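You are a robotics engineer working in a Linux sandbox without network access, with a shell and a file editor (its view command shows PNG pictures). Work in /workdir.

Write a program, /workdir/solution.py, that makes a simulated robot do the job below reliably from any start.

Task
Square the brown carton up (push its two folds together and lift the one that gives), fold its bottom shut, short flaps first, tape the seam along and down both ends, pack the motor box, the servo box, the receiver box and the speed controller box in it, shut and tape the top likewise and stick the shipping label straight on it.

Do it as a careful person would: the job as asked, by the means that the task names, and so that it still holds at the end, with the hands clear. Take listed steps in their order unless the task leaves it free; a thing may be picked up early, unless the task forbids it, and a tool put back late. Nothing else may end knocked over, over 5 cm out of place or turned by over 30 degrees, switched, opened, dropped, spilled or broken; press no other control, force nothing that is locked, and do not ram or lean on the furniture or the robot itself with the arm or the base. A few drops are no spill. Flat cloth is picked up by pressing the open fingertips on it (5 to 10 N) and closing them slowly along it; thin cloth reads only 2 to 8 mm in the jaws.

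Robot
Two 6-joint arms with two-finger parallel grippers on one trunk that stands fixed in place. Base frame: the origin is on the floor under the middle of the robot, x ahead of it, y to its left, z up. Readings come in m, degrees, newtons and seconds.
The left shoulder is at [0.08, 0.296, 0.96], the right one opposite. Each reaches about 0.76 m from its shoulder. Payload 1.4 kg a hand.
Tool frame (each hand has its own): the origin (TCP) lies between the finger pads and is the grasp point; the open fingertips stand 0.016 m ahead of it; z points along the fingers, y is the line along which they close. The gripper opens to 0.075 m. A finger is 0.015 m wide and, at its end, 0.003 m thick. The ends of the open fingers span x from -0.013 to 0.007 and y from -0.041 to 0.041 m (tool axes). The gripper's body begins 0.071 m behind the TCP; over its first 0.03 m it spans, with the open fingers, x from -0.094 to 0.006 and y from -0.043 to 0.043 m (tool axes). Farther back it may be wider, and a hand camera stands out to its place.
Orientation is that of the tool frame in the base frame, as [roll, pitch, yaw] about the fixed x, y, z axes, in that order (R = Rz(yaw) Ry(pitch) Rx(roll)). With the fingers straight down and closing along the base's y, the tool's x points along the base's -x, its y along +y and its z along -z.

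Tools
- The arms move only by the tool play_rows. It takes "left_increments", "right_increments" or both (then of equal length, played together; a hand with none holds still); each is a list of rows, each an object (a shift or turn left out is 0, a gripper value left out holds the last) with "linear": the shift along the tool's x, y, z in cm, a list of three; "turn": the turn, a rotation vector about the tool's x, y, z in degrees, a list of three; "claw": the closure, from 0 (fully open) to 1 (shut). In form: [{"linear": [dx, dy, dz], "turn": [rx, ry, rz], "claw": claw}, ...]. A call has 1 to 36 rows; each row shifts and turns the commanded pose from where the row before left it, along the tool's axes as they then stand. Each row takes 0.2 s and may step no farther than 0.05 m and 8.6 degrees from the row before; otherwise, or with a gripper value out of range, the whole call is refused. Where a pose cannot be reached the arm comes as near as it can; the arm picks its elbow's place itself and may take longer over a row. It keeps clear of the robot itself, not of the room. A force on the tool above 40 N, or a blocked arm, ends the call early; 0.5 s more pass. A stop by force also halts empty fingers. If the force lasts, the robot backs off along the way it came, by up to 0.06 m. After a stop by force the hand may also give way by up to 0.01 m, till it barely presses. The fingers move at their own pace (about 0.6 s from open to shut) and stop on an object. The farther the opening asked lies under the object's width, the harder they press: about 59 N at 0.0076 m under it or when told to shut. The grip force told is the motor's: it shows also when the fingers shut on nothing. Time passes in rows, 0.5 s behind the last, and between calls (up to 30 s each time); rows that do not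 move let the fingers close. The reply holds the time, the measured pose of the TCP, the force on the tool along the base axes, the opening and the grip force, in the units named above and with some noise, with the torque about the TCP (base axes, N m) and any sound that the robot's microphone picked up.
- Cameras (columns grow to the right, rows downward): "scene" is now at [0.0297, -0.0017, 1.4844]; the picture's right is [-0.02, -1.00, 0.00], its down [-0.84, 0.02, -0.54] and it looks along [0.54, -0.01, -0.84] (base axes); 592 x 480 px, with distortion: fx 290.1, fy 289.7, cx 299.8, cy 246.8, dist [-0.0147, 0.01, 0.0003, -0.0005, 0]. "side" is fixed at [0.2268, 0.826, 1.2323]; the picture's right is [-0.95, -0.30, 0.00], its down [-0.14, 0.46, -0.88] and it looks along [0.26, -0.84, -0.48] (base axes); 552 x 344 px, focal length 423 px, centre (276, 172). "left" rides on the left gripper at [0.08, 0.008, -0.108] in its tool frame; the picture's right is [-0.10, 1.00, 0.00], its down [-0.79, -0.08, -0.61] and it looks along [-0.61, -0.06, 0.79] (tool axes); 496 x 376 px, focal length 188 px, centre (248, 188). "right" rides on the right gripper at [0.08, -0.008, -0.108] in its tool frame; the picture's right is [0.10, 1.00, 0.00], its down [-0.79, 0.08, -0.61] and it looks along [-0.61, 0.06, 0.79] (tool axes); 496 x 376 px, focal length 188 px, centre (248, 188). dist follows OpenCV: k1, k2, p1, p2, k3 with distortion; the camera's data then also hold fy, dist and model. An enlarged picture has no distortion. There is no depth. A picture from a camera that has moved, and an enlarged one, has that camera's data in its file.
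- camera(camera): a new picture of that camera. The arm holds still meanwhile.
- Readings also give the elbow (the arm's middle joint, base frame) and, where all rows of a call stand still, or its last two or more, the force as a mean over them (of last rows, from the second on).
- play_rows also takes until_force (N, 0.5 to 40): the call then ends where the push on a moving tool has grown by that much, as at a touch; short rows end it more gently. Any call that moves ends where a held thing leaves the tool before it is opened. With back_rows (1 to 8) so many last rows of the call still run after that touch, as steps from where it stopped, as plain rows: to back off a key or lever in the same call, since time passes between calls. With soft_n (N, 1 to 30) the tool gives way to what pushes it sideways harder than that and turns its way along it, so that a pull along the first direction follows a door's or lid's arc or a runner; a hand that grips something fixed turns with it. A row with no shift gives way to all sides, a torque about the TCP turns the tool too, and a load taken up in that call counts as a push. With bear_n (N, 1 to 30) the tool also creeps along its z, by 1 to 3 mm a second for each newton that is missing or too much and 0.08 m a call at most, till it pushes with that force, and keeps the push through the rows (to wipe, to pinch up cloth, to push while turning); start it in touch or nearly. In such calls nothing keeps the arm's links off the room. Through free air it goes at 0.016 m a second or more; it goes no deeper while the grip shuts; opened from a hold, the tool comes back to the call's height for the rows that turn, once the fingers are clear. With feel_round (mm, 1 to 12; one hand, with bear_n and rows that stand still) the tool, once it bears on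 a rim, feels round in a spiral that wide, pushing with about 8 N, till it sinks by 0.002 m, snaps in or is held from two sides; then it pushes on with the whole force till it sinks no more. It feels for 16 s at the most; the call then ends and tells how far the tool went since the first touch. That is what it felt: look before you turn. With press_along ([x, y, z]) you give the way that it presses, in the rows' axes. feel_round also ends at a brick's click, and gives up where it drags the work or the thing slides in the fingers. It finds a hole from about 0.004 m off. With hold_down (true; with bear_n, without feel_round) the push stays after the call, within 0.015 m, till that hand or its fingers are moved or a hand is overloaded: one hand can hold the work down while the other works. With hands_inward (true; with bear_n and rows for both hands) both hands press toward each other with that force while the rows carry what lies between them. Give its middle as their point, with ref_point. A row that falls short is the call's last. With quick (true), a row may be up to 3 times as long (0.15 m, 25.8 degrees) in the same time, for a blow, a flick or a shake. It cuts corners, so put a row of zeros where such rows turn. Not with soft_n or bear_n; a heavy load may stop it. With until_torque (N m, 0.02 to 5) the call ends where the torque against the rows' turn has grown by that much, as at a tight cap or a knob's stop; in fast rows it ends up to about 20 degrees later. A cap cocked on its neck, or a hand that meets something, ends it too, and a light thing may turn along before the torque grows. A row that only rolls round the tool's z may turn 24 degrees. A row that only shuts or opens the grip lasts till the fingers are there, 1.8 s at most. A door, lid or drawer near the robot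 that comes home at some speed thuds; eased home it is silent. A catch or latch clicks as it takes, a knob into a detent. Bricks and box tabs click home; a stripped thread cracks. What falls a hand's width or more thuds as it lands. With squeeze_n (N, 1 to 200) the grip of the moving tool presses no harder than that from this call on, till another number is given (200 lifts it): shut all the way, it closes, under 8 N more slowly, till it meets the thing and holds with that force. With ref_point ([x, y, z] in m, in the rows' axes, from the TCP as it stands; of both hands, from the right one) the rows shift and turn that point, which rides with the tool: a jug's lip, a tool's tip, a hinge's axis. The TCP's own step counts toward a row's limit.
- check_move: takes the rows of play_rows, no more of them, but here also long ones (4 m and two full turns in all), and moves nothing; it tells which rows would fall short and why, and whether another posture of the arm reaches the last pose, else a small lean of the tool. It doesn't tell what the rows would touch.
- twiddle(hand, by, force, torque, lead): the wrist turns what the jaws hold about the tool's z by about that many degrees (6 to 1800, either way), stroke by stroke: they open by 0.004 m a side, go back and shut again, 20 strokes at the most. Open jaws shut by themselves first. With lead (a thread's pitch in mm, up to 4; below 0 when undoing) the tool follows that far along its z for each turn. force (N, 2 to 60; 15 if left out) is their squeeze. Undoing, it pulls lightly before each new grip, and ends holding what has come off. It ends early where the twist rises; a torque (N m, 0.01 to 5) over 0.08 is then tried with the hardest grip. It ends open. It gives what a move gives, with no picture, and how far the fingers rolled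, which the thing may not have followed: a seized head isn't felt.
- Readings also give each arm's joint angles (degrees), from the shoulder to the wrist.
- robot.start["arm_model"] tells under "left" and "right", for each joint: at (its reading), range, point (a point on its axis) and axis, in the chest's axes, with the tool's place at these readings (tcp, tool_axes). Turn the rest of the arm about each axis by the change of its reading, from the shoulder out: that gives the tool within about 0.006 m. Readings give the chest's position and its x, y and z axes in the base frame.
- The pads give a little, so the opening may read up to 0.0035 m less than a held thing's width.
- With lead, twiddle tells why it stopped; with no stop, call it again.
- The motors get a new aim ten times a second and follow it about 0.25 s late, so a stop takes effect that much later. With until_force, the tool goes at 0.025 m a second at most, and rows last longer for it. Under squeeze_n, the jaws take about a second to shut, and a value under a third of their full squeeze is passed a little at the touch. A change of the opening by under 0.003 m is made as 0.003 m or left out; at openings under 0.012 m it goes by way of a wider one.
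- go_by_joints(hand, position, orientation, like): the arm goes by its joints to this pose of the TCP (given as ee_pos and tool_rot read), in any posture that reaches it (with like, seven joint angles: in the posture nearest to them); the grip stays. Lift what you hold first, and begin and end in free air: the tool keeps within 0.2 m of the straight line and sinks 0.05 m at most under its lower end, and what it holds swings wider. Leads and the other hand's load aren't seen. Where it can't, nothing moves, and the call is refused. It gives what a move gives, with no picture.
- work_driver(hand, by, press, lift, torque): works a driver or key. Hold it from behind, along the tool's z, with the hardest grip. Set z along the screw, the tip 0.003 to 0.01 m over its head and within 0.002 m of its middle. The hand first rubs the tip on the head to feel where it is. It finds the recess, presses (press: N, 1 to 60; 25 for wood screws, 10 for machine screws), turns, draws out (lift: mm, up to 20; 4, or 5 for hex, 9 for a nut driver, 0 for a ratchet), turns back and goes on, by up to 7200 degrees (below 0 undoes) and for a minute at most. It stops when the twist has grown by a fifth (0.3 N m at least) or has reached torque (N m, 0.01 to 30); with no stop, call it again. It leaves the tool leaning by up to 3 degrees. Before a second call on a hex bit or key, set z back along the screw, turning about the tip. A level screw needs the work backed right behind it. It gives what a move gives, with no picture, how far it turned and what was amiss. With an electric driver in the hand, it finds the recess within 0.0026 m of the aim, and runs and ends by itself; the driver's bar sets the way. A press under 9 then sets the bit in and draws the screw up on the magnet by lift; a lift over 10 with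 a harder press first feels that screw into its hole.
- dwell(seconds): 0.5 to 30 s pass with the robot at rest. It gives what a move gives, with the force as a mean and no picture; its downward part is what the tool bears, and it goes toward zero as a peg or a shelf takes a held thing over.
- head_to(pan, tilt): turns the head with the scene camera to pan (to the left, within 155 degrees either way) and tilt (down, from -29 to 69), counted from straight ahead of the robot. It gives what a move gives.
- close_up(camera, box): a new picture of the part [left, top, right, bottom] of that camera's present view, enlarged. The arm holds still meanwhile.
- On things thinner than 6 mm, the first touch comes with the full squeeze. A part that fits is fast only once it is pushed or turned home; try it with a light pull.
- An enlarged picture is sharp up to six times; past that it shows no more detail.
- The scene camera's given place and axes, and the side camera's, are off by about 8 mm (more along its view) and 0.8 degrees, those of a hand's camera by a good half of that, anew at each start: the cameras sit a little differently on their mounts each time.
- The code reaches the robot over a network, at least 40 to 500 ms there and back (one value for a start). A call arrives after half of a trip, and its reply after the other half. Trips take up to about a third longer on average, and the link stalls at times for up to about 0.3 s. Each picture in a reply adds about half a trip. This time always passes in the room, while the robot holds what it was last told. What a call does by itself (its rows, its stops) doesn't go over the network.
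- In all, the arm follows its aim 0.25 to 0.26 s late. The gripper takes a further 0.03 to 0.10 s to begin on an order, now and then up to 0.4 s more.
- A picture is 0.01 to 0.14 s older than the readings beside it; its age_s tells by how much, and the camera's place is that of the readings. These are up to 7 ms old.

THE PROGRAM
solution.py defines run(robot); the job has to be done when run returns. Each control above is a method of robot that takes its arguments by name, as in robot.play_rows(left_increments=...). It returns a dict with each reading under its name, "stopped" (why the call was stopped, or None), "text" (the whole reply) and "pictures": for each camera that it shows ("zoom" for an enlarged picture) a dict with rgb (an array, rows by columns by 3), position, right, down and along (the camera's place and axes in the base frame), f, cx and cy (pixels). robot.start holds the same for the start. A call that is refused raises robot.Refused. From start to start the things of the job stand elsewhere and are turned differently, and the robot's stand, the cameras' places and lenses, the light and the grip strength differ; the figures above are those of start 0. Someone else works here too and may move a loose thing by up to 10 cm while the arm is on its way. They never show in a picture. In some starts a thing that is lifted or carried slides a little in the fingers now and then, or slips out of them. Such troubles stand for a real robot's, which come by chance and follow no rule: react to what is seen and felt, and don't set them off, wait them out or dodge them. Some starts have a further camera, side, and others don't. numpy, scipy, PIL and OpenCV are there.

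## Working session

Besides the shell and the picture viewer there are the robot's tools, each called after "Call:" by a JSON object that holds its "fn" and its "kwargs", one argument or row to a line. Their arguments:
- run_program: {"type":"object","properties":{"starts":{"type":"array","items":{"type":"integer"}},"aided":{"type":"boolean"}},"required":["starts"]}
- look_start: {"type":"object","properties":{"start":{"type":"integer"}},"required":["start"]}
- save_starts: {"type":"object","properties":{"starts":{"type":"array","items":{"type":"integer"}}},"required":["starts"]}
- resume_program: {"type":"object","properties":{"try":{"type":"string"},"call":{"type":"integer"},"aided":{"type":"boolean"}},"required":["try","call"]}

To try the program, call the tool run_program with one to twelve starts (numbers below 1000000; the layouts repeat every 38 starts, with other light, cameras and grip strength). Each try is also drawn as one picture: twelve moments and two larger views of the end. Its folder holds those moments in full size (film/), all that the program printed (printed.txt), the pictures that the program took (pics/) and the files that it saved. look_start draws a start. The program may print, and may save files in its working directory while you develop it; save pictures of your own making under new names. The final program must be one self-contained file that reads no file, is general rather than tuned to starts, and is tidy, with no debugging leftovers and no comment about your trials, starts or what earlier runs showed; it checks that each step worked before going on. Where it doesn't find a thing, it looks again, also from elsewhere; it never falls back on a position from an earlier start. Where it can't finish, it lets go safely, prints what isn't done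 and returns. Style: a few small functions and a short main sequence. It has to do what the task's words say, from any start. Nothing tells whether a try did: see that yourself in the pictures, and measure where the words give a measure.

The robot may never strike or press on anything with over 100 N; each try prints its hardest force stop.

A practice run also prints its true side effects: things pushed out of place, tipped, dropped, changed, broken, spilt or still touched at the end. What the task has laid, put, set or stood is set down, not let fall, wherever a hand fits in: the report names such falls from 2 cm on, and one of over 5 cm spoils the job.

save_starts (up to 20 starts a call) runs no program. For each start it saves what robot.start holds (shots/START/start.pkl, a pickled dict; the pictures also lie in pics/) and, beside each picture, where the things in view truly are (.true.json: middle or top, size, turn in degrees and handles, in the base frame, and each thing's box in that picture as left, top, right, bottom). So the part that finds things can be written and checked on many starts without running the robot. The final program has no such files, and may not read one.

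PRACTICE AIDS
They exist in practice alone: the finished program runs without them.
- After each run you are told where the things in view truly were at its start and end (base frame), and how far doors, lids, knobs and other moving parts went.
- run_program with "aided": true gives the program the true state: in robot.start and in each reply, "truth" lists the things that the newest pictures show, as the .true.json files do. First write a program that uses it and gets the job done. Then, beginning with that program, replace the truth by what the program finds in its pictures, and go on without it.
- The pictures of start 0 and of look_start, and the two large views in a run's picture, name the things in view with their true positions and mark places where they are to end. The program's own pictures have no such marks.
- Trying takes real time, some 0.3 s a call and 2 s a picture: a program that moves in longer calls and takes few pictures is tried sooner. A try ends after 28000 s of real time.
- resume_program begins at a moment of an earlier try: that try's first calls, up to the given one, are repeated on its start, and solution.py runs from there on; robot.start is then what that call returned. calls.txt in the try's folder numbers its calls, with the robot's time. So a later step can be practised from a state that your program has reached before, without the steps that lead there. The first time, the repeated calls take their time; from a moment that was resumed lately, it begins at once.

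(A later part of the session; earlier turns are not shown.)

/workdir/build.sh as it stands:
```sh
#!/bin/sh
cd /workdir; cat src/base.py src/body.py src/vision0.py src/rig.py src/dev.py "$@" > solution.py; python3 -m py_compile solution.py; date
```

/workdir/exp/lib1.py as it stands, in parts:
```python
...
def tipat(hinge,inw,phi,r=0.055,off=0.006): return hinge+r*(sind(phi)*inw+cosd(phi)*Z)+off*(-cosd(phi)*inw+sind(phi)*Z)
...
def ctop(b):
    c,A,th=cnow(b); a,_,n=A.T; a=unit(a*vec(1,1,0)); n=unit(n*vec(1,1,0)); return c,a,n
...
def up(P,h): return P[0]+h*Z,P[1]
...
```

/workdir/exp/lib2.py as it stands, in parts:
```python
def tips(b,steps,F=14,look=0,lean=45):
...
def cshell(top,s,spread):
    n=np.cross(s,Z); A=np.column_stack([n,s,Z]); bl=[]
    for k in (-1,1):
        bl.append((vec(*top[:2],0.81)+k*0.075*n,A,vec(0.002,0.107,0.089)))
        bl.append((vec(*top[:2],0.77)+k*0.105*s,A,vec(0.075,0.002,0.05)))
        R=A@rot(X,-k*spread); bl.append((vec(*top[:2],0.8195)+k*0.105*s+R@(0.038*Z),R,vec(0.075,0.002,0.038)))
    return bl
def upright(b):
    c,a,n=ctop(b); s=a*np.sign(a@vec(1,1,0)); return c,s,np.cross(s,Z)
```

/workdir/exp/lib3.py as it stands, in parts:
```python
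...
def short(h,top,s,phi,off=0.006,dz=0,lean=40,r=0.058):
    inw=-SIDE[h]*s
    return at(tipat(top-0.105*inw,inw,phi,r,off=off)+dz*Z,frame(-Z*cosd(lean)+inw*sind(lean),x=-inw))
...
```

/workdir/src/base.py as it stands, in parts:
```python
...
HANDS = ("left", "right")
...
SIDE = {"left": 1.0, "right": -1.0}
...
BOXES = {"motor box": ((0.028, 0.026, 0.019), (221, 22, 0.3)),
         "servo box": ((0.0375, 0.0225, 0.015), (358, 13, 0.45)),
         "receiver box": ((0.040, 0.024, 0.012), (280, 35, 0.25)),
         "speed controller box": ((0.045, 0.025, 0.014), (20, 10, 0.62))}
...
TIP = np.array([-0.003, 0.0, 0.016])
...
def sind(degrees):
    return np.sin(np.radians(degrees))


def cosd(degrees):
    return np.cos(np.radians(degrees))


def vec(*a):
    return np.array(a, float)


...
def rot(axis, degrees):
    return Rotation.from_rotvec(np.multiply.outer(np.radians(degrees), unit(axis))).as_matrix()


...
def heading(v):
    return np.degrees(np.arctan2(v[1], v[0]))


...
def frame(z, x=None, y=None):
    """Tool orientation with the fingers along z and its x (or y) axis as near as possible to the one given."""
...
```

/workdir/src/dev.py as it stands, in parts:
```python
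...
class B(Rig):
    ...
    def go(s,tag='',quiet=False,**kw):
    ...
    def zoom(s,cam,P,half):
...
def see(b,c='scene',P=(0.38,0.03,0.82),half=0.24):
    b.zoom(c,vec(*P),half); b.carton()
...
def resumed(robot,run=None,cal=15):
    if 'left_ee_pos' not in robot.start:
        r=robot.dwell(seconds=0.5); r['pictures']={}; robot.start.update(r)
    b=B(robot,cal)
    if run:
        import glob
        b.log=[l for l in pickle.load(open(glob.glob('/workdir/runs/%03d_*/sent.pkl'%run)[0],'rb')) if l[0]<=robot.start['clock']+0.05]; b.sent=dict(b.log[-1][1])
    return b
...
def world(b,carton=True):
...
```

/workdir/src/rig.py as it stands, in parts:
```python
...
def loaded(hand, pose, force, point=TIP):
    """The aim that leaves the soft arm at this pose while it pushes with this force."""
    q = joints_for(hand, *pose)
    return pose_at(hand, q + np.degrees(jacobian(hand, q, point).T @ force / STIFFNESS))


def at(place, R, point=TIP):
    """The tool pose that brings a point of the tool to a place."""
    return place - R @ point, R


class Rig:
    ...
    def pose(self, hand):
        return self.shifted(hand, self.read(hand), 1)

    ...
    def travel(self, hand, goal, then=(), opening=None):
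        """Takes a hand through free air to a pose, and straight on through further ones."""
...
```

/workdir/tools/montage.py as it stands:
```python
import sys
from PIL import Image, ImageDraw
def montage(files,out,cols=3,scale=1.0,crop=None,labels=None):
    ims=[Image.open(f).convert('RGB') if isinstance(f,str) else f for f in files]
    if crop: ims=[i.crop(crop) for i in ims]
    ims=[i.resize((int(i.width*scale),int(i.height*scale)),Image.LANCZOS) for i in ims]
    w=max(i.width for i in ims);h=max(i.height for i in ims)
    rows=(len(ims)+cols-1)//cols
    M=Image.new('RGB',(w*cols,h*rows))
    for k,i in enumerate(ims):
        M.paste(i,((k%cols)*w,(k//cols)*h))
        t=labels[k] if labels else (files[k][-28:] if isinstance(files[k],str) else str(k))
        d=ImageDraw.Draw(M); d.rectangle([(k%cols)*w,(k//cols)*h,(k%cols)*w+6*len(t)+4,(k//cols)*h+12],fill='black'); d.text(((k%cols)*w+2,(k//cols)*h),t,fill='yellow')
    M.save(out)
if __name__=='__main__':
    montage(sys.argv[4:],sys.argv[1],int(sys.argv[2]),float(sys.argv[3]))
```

```bash
cd /workdir; python3 tools/montage.py v/b.png 4 0.6 $(ls runs/069*/pics/*zoom.png | tail -12); grep -v '^down\|^gap\|np.float' runs/069*/printed.txt | cut -c1-220 | head -22; tail -1 runs/069*/calls.txt
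```

```text
   carton ([0.458, -0.042, 0.772], -91.0, 90) {'front B': 90.2, 'left B': 89.9, 'left wall': 87.6, 'right B': 89.9, 'right wall': 87.6}
receiver box [(1.1333333333333333, 'right', 0, 20, 0), (1.2, 'right', 0, 0, 0)]
set r t=399.4 at [ 0.3479 -0.3306  0.7469] err [ 0.8 -1.1  1.9] rot [-0.3 -0.7  0.1] F [-0.7, 0.0, 1.5] gap 0.0459 
   carton ([0.452, -0.029, 0.772], -90.0, 90) {'front B': 90.2, 'left B': 89.9, 'left wall': 87.6, 'right B': 89.9, 'right wall': 87.6}
in l t=417.2 at [0.3757 0.057  0.8903] err [0.5 3.6 2.5] rot [-0.3 -0.3  0.3] F [0.3, -0.8, 2.2] gap 0.075 
in r t=417.2 at [ 0.376  -0.1181  0.888 ] err [ 0.7 -0.4  0.2] rot [-0.2 -0.4 -0.2] F [2.4, 1.1, 1.6] gap 0.0749 
   carton ([0.452, -0.029, 0.772], -90.0, 90) {'front B': 90.2, 'left B': 89.9, 'left wall': 87.6, 'right B': 89.9, 'right wall': 87.6}
spread l t=421.0 at [0.3743 0.1363 0.8172] err [-0.9 -4.8  4.4] rot [-2.4  0.6  0.2] F [-0.8, -0.2, 5.0] gap 0.075 
spread r t=421.0 at [ 0.3752 -0.2008  0.8177] err [-0.   4.6  4.9] rot [ 2.   0.  -0.2] F [0.2, 0.5, 4.7] gap 0.0749 
   carton ([0.452, -0.03, 0.772], -92.0, 90) {'front B': 90.2, 'left B': 89.9, 'left T': -109.8, 'left wall': 87.6, 'right B': 89.9, 'right T': -108.6, 'right wall': 87.6}
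   carton ([0.452, -0.03, 0.772], -92.0, 90) {'front B': 90.2, 'left B': 89.9, 'left T': -63.5, 'left wall': 87.6, 'right B': 89.9, 'right T': -62.7, 'right wall': 87.6}
margins [24, 27, 32, 36, 43] [50. 37. 30. 10.  5.]
in r t=451.6 at [ 0.3453 -0.0549  0.7575] err [ 0.2 -1.2  1.3] rot [-0.3 -0.7  0.1] F [-2.2, -0.7, 3.7] gap 0.0451 
   carton ([0.452, -0.03, 0.772], -92.0, 90) {'front B': 90.2, 'left B': 89.9, 'left T': -63.4, 'left wall': 87.6, 'right B': 89.9, 'right T': -62.6, 'right wall': 87.6}
   carton ([0.446, -0.031, 0.772], -93.0, 90) {'back B': 90.0, 'front B': 90.2, 'left T': -63.3, 'left wall': 87.6, 'right T': -62.5, 'right wall': 87.6}
{'motor box': ([0.569, -0.27, 0.739], -101.0, 0), 'servo box': ([0.447, -0.374, 0.735], 75.0, 0), 'receiver box': ([0.335, -0.074, 0.739], 87.0, 0), 'speed controller box': ([0.54, -0.132, 0.734], -75.0, 0)}
margins [32, 36, 41, 48, 55] [36. 23. 23.  8.  7.]
in r t=476.9 at [ 0.3967 -0.0462  0.7711] err [-0.3 -1.2  1.1] rot [-0.1 -0.6 -0.3] F [-0.2, 0.0, 1.9] gap 0.0499 
   carton ([0.446, -0.031, 0.772], -93.0, 90) {'back B': 90.0, 'front B': 90.2, 'left B': 89.9, 'left wall': 87.6, 'right B': 89.9, 'right wall': 87.6}
   carton ([0.446, -0.031, 0.772], -93.0, 90) {'front B': 90.2, 'left B': 89.9, 'left T': -63.3, 'left wall': 87.6, 'right T': -62.5, 'right wall': 87.6}
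{'motor box': ([0.397, -0.044, 0.745], -94.0, 4), 'servo box': ([0.447, -0.374, 0.735], 75.0, 0), 'receiver box': ([0.335, -0.074, 0.739], 87.0, 0), 'speed controller box': ([0.54, -0.132, 0.734], -75.0, 0)}
speed controller box [(0.8, 'right', 0, 20, 10), (0.8666666666666667, 'right', 180, 0, -10)]
255 553.2 s close_up
```

View /workdir/v/b.png

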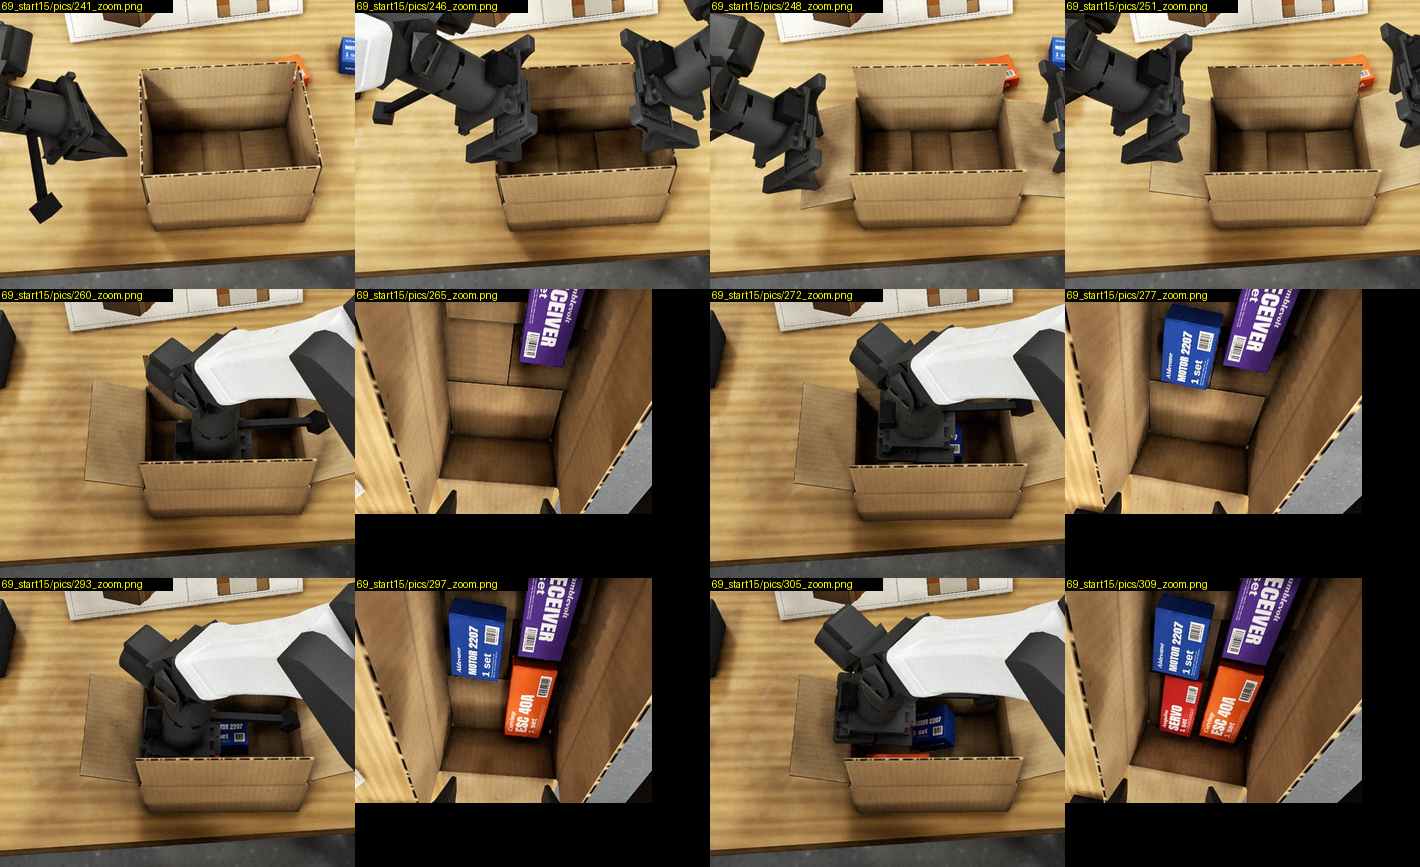

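```bash
cd /workdir; cat > exp/e39.py <<'EOF'
def longs(b,z=0.897,lam=25,look=True,N=10):
    c,a,n=ctop(b); top=vec(*c[:2],z); s=a*np.sign(a[0]); n=np.cross(s,Z)
    Rl=frame(-Z*cosd(lam)+n*sind(lam),x=-s); lean=rot(Z,-120)@s; Rr=frame(-Z*cosd(55)-sind(55)*lean,x=lean)
    inner=vec(-0.003,0.039*np.sign(Rl[:,1]@n),0.016)
    def P(h,phi,off=0.004,r=0.061,f=0,fz=0,ds=0):
        inw=SIDE[h]*n; pt=inner if h=='left' else TIP
        return loaded(h,at(tipat(top-0.0768*inw,inw,phi,r,off=off)+ds*s,Rl if h=='left' else Rr,pt),f*inw-fz*Z,pt)
    b.travel('right',P('right',0,0.035,0.07),opening=0); b.travel('left',P('left',0,0.04,0.07),opening=0.075)
    b.go('near',right=[P('right',0,0.02,0.028),P('right',0,r=0.028)],left=[P('left',0,0.02),P('left',0)],step=0.02)
    A=[(8,3.5,0),(24,5.5,1),(40,5,3),(58,3,4.5),(75,1.5,6)]
    b.go('first',left=[P('left',p,f=f,fz=fz) for p,f,fz in A]+[P('left',90,r=0.066,fz=N)],right=[P('right',0,r=0.028,f=f) for p,f,fz in A]+[P('right',0,r=0.028)],step=0.04)
    if look: see(b); b.zoom('side',top,0.16)
    b.go('rise',right=[P('right',0,0.012,0.028),P('right',0,0.012),P('right',0)],step=0.02)
    b.go('second',right=[P('right',p,f=f,fz=fz) for p,f,fz in A]+[P('right',90,r=0.056,fz=7)],left=[P('left',90,r=0.066,fz=N,f=f) for p,f,fz in A]+[P('left',90,r=0.066,fz=N-3)],step=0.04)
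    if look: see(b); b.zoom('side',top,0.16)
    b.robot.dwell(seconds=10)
    b.go('up',**{h:[up(b.pose(h),0.075)] for h in HANDS}); see(b)
def run(robot):
    b=resumed(robot,69)
    see(b); c,s,n=upright(b); top=vec(*c[:2],0.8195)
    world(b,False); b.things={k:v for k,v in b.things.items() if k not in BOXES}; b.things['gun']=[(vec(0.326,0.461,0.749),rot(Z,102),vec(0.155,0.065,0.03))]
    b.things['carton']=cshell(top,s,63)
    P=lambda h,*a,**k: short(h,top,s,*a,**k)
    for h in ('right','left'): b.travel(h,P(h,-80,0.01,r=0.115),opening=0.075)
    b.go('under',**{h:[P(h,-80,0.01,r=0.075),P(h,-70,0.012,r=0.065),P(h,-45,0.012),P(h,-20,0.008)] for h in HANDS},step=0.02); see(b)
    b.go('fold',**{h:[P(h,f) for f in (0,20,45,70,90)] for h in HANDS},step=0.04); see(b)
    seq=[(110,40,.058),(125,36,.055),(140,30,.05),(152,24,.05)]
    b.go('over',**{h:[P(h,f,lean=l,r=r) for f,l,r in seq] for h in HANDS},step=0.015); see(b)
    robot.dwell(seconds=15)
    b.go('back',**{h:[P(h,f,0.012,lean=l,r=r) for f,l,r in seq[::-1]+[(90,40,.058),(65,40,.058)]]+[P(h,30,0.04,0.02)] for h in HANDS},step=0.02,quiet=True); see(b)
    c,s,n=upright(b); b.things['carton']=cshell(top,s,-87)
    m=vec(*c[:2],0.795); m1=vec(0.39,0.05,0.795); y0=heading(s)
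    tips(b,[(m+(m1-m)*u,y0+(35-y0)*u) for u in np.linspace(0,1,7)]); see(b)
    c,s,n=upright(b); b.things['carton']=cshell(vec(*c[:2],0.8195),s,-87)
    longs(b,0.823)
EOF
./build.sh exp/lib1.py exp/lib2.py exp/lib3.py exp/e39.py
```

```text
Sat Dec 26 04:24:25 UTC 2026
```

Call:
{"fn": "resume_program", "kwargs": {
  "try": "runs/069_start15",
  "call": 255,
  "aided": true
}}

```text
start 15: the program ran to its end; ended at 639 s after 33 calls; force stops 0; side effects: none; picture: runs/070_start15/film.png
truly, at the start (base frame, m): brown carton middle [0.373, 0.127, 0.722], turned -94.0 degrees; motor box middle [0.569, -0.27, 0.739], turned -101.0 degrees; brown carton inside top [0.328, 0.13, 0.798], turned -94.0 degrees; servo box middle [0.447, -0.374, 0.735], turned 75.0 degrees; receiver box middle [0.429, -0.224, 0.732], turned 34.0 degrees; speed controller box middle [0.54, -0.132, 0.734], turned -75.0 degrees; shipping label middle [0.555, 0.377, 0.795], turned -91.0 degrees; brown carton left wall middle [0.375, 0.157, 0.728], turned to 2.0 degrees (shut 90.0, open 0.0); brown carton left bottom flap middle [0.29, 0.162, 0.728], turned to 0.0 degrees (shut 90.0, open 0.0); brown carton front bottom flap middle [0.284, 0.133, 0.722], turned to 0.0 degrees (shut 90.0, open 0.0); brown carton left top flap middle [0.46, 0.152, 0.728], turned to 0.0 degrees (shut 90.0, open 0.0); brown carton front top flap middle [0.462, 0.122, 0.722], turned to 0.0 degrees (shut 90.0, open 0.0); brown carton back wall middle [0.364, -0.022, 0.731], turned to 178.0 degrees (shut 90.0, open 0.0); brown carton back bottom flap middle [0.275, -0.017, 0.731], turned to 0.0 degrees (shut 90.0, open 0.0); brown carton back top flap middle [0.452, -0.028,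 0.731], turned to 0.0 degrees (shut 90.0, open 0.0); brown carton right wall middle [0.362, -0.053, 0.724], turned to 2.0 degrees (shut 90.0, open 0.0)
truly, at the end (base frame, m): brown carton middle [0.452, -0.018, 0.772], turned -136.0 degrees; motor box middle [0.412, 0.0, 0.745], turned -138.0 degrees; brown carton inside top [0.399, 0.037, 0.728], turned -136.0 degrees; servo box middle [0.458, 0.055, 0.742], turned -138.0 degrees; receiver box middle [0.341, 0.026, 0.739], turned 43.0 degrees; shipping label middle [0.555, 0.377, 0.795], turned -91.0 degrees; brown carton back top flap middle [0.362, 0.067, 0.846], turned to 53.2 degrees (shut 90.0, open 0.0); brown carton front top flap middle [0.431, 0.004, 0.846], turned to 53.0 degrees (shut 90.0, open 0.0); brown carton right top flap middle [0.346, -0.011, 0.82], turned to 88.7 degrees (shut 90.0, open 0.0); brown carton left top flap middle [0.447, 0.082, 0.82], turned to 88.7 degrees (shut 90.0, open 0.0); brown carton back wall middle [0.341, 0.089, 0.772], turned to 92.4 degrees (shut 90.0, open 0.0); brown carton right wall middle [0.319, -0.039, 0.772], turned to 87.6 degrees (shut 90.0, open 0.0); brown carton left wall middle [0.474, 0.109, 0.772], turned to 87.6 degrees (shut 90.0, open 0.0); brown carton front bottom flap middle [0.425, 0.009, 0.722], turned to 90.0 degrees (shut 90.0, open 0.0); brown carton right bottom flap middle [0.346, -0.011, 0.725], turned to 89.7 degrees (shut 90.0, open 0.0); brown carton left bottom flap middle [0.447, 0.082, 0.725], turned to 89.7 degrees (shut 90.0, open 0.0)
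truly, parts that move: brown carton left wall turns from 90 (shut) to 0 (open) degrees: 2 at the start, 2 to 87.6 on the way, 87.6 at the end; brown carton left bottom flap turns from 90 (shut) to 0 (open) degrees: 0 at the start, 0 to 89.9 on the way, 89.7 at the end; brown carton front bottom flap turns from 90 (shut) to 0 (open) degrees: 0 at the start, 0 to 90.2 on the way, 90 at the end; brown carton left top flap turns from 90 (shut) to 0 (open) degrees: 0 at the start, -110.2 to 143.6 on the way, 88.7 at the end; brown carton front top flap turns from 90 (shut) to 0 (open) degrees: 0 at the start, -1.4 to 90.3 on the way, 53 at the end; brown carton back wall turns from 90 (shut) to 0 (open) degrees: 178 at the start, 92.4 to 178 on the way, 92.4 at the end; brown carton back bottom flap turns from 90 (shut) to 0 (open) degrees: 0 at the start, 0 to 90 on the way, 90 at the end; brown carton back top flap turns from 90 (shut) to 0 (open) degrees: 0 at the start, 0 to 90.3 on the way, 53.2 at the end
.4, 0.0] gap 0.0 
squeeze r t=600.0 at [ 0.353  -0.1456  0.8117] err [  2.2 -16.3 -10.4] rot [-5.3 -0.7 -1.4] F [-4.2, -5.7, -0.5] gap 0.0 
    ["right hand out of reach, approached as far as the arm can: row 7 (row 7: the arm would meet the robot's body; short by 0.005 m and 0.0 degrees)"]
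    STOP None [('left', array([0.4949, 0.1393, 0.8063]), array([ 4., 48., 91., 22., 48., 32.]), array([-6.4, -0.6,  2. ])), ('right', array([ 0.2791, -0.0376,  0.804 ]), array([ 35.,  17., 144., -18.,  63.,  24.]), array([ 3.4,  0.7, -0.6]))]
free l t=605.9 at [0.4949 0.1393 0.8063] err [-6.1 -2.5 -0.2] rot [-0.1 -0.2  0.4] F [-6.4, -0.6, 2.0] gap 0.0 STOP
free r t=605.9 at [ 0.2791 -0.0376  0.804 ] err [11.5  5.6 -1.1] rot [-0.7 -0.3  0.2] F [3.4, 0.7, -0.6] gap 0.0 STOP
   carton ([0.452, -0.02, 0.772], -138.0, 90) {'front B': 90.0, 'left B': 89.7, 'left T': 87.0, 'left wall': 87.6, 'right B': 89.7, 'right T': 87.7, 'right wall': 87.6}
near l t=617.4 at [0.3111 0.1237 0.88  ] err [-2.4 -0.2 -2. ] rot [-0.2  0.1 -0.5] F [-3.7, 2.1, 0.4] gap 0.075 
near r t=617.4 at [ 0.4577 -0.0413  0.8578] err [ 2.2 -1.7  0. ] rot [ 0.4 -0.6  0. ] F [7.4, -0.2, -1.2] gap 0.0 
first l t=619.4 at [0.3583 0.0751 0.8219] err [ 15.  -15.   11.5] rot [-4.  -3.9 -0. ] F [1.9, -0.1, 5.8] gap 0.075 
first r t=619.4 at [ 0.4555 -0.0401  0.8587] err [-0.  -0.5  0.9] rot [ 0.6 -0.1  0.1] F [-1.6, -0.7, 0.3] gap 0.0 
   carton ([0.452, -0.019, 0.772], -136.0, 90) {'back T': 89.6, 'left B': 89.7, 'left T': 89.7, 'left wall': 87.6, 'right B': 89.7, 'right T': 89.7, 'right wall': 87.6}
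rise r t=622.5 at [ 0.4556 -0.0391  0.8914] err [0.1 0.5 0.7] rot [ 0.5 -0.   0.2] F [7.8, 0.8, -0.2] gap 0.0 
second l t=624.6 at [0.3594 0.0753 0.8215] err [10.8 -9.3  7.1] rot [-2.8 -2.7  0.4] F [3.3, -0.9, 3.7] gap 0.075 
second r t=624.6 at [0.4178 0.0076 0.8387] err [ 5.2 12.8 16.8] rot [ 5.3 -2.   1.3] F [1.1, 0.3, 9.8] gap 0.0 
   carton ([0.452, -0.018, 0.772], -136.0, 90) {'back T': 90.3, 'front B': 90.0, 'front T': 90.3, 'left T': 90.0, 'left wall': 87.6, 'right B': 89.7, 'right T': 90.0, 'right wall': 87.6}
up l t=637.9 at [0.3575 0.0763 0.8954] err [-2.   1.  -1.1] rot [ 0.2  0.1 -0.3] F [1.0, 0.5, -4.0] gap 0.075 
up r t=637.9 at [0.4183 0.0088 0.9122] err [ 0.4  1.2 -1.5] rot [ 0.1 -0.1  0. ] F [2.0, 0.8, -2.3] gap 0.0 
   carton ([0.452, -0.018, 0.772], -136.0, 90) {'back T': 53.2, 'front B': 90.0, 'front T': 53.0, 'left T': 88.7, 'left wall': 87.6, 'right B': 89.7, 'right T': 88.7, 'right wall': 87.6}
```

```bash
cd /workdir; python3 tools/montage.py v/b.png 4 0.6 $(ls runs/070*/pics/*zoom.png | tail -12); cat runs/070*/printed.txt | cut -c1-220 | head -12; tail -1 runs/070*/calls.txt
```

```text
   carton ([0.441, -0.026, 0.772], -93.0, 90) {'front B': 90.1, 'left B': 89.8, 'left T': -63.5, 'left wall': 87.6, 'right B': 89.8, 'right T': -62.3, 'right wall': 87.6}
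under l t=564.3 at [0.3725 0.1246 0.8787] err [ 1.1  5.1 -2.9] rot [ 0.6 -0.1  0.6] F [-1.6, 2.9, -2.5] gap 0.075 
under r t=564.3 at [ 0.3557 -0.1751  0.8809] err [-1.2 -5.  -0.7] rot [-1.1 -0.4  0.2] F [-0.5, -1.9, -2.5] gap 0.0747 
   carton ([0.441, -0.027, 0.772], -94.0, 90) {'front B': 90.1, 'left B': 89.8, 'left T': -20.8, 'left wall': 87.6, 'right B': 89.8, 'right T': -20.9, 'right wall': 87.6}
fold l t=566.6 at [0.3678 0.0396 0.8367] err [0.6 5.4 0.9] rot [0.3 0.2 0.4] F [0.2, 2.3, 6.0] gap 0.075 
fold r t=566.6 at [ 0.3605 -0.0903  0.8359] err [-0.7 -5.5  0. ] rot [-1.  -0.1 -0.2] F [0.4, -3.2, 5.2] gap 0.0747 
   carton ([0.441, -0.028, 0.772], -94.0, 90) {'front B': 90.1, 'left B': 89.8, 'left T': 91.5, 'left wall': 87.6, 'right B': 89.8, 'right T': 92.6, 'right wall': 87.6}
over l t=569.0 at [0.3718 0.0508 0.7942] err [ 3.3 -9.2  2.7] rot [-3.2 -0.3  0.2] F [-3.1, -0.5, 2.2] gap 0.075 
over r t=569.0 at [ 0.3647 -0.1038  0.7961] err [4.8 6.9 4.5] rot [ 2.4 -1.4  0.5] F [-1.9, 1.2, 2.3] gap 0.0747 
   carton ([0.441, -0.028, 0.772], -94.0, 90) {'front B': 90.1, 'left B': 89.7, 'left T': 143.6, 'left wall': 87.6, 'right B': 89.7, 'right T': 144.6, 'right wall': 87.6}
   carton ([0.441, -0.028, 0.772], -94.0, 90) {'front B': 90.0, 'left B': 89.7, 'left T': 87.1, 'left wall': 87.6, 'right B': 89.7, 'right T': 87.9, 'right wall': 87.6}
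squeeze l t=600.0 at [0.3643 0.0934 0.8108] err [  3.4  13.1 -12.7] rot [ 4.3 -0.7  1.4] F [5.0, 5.4, 0.0] gap 0.0 
288 638.2 s close_up
```

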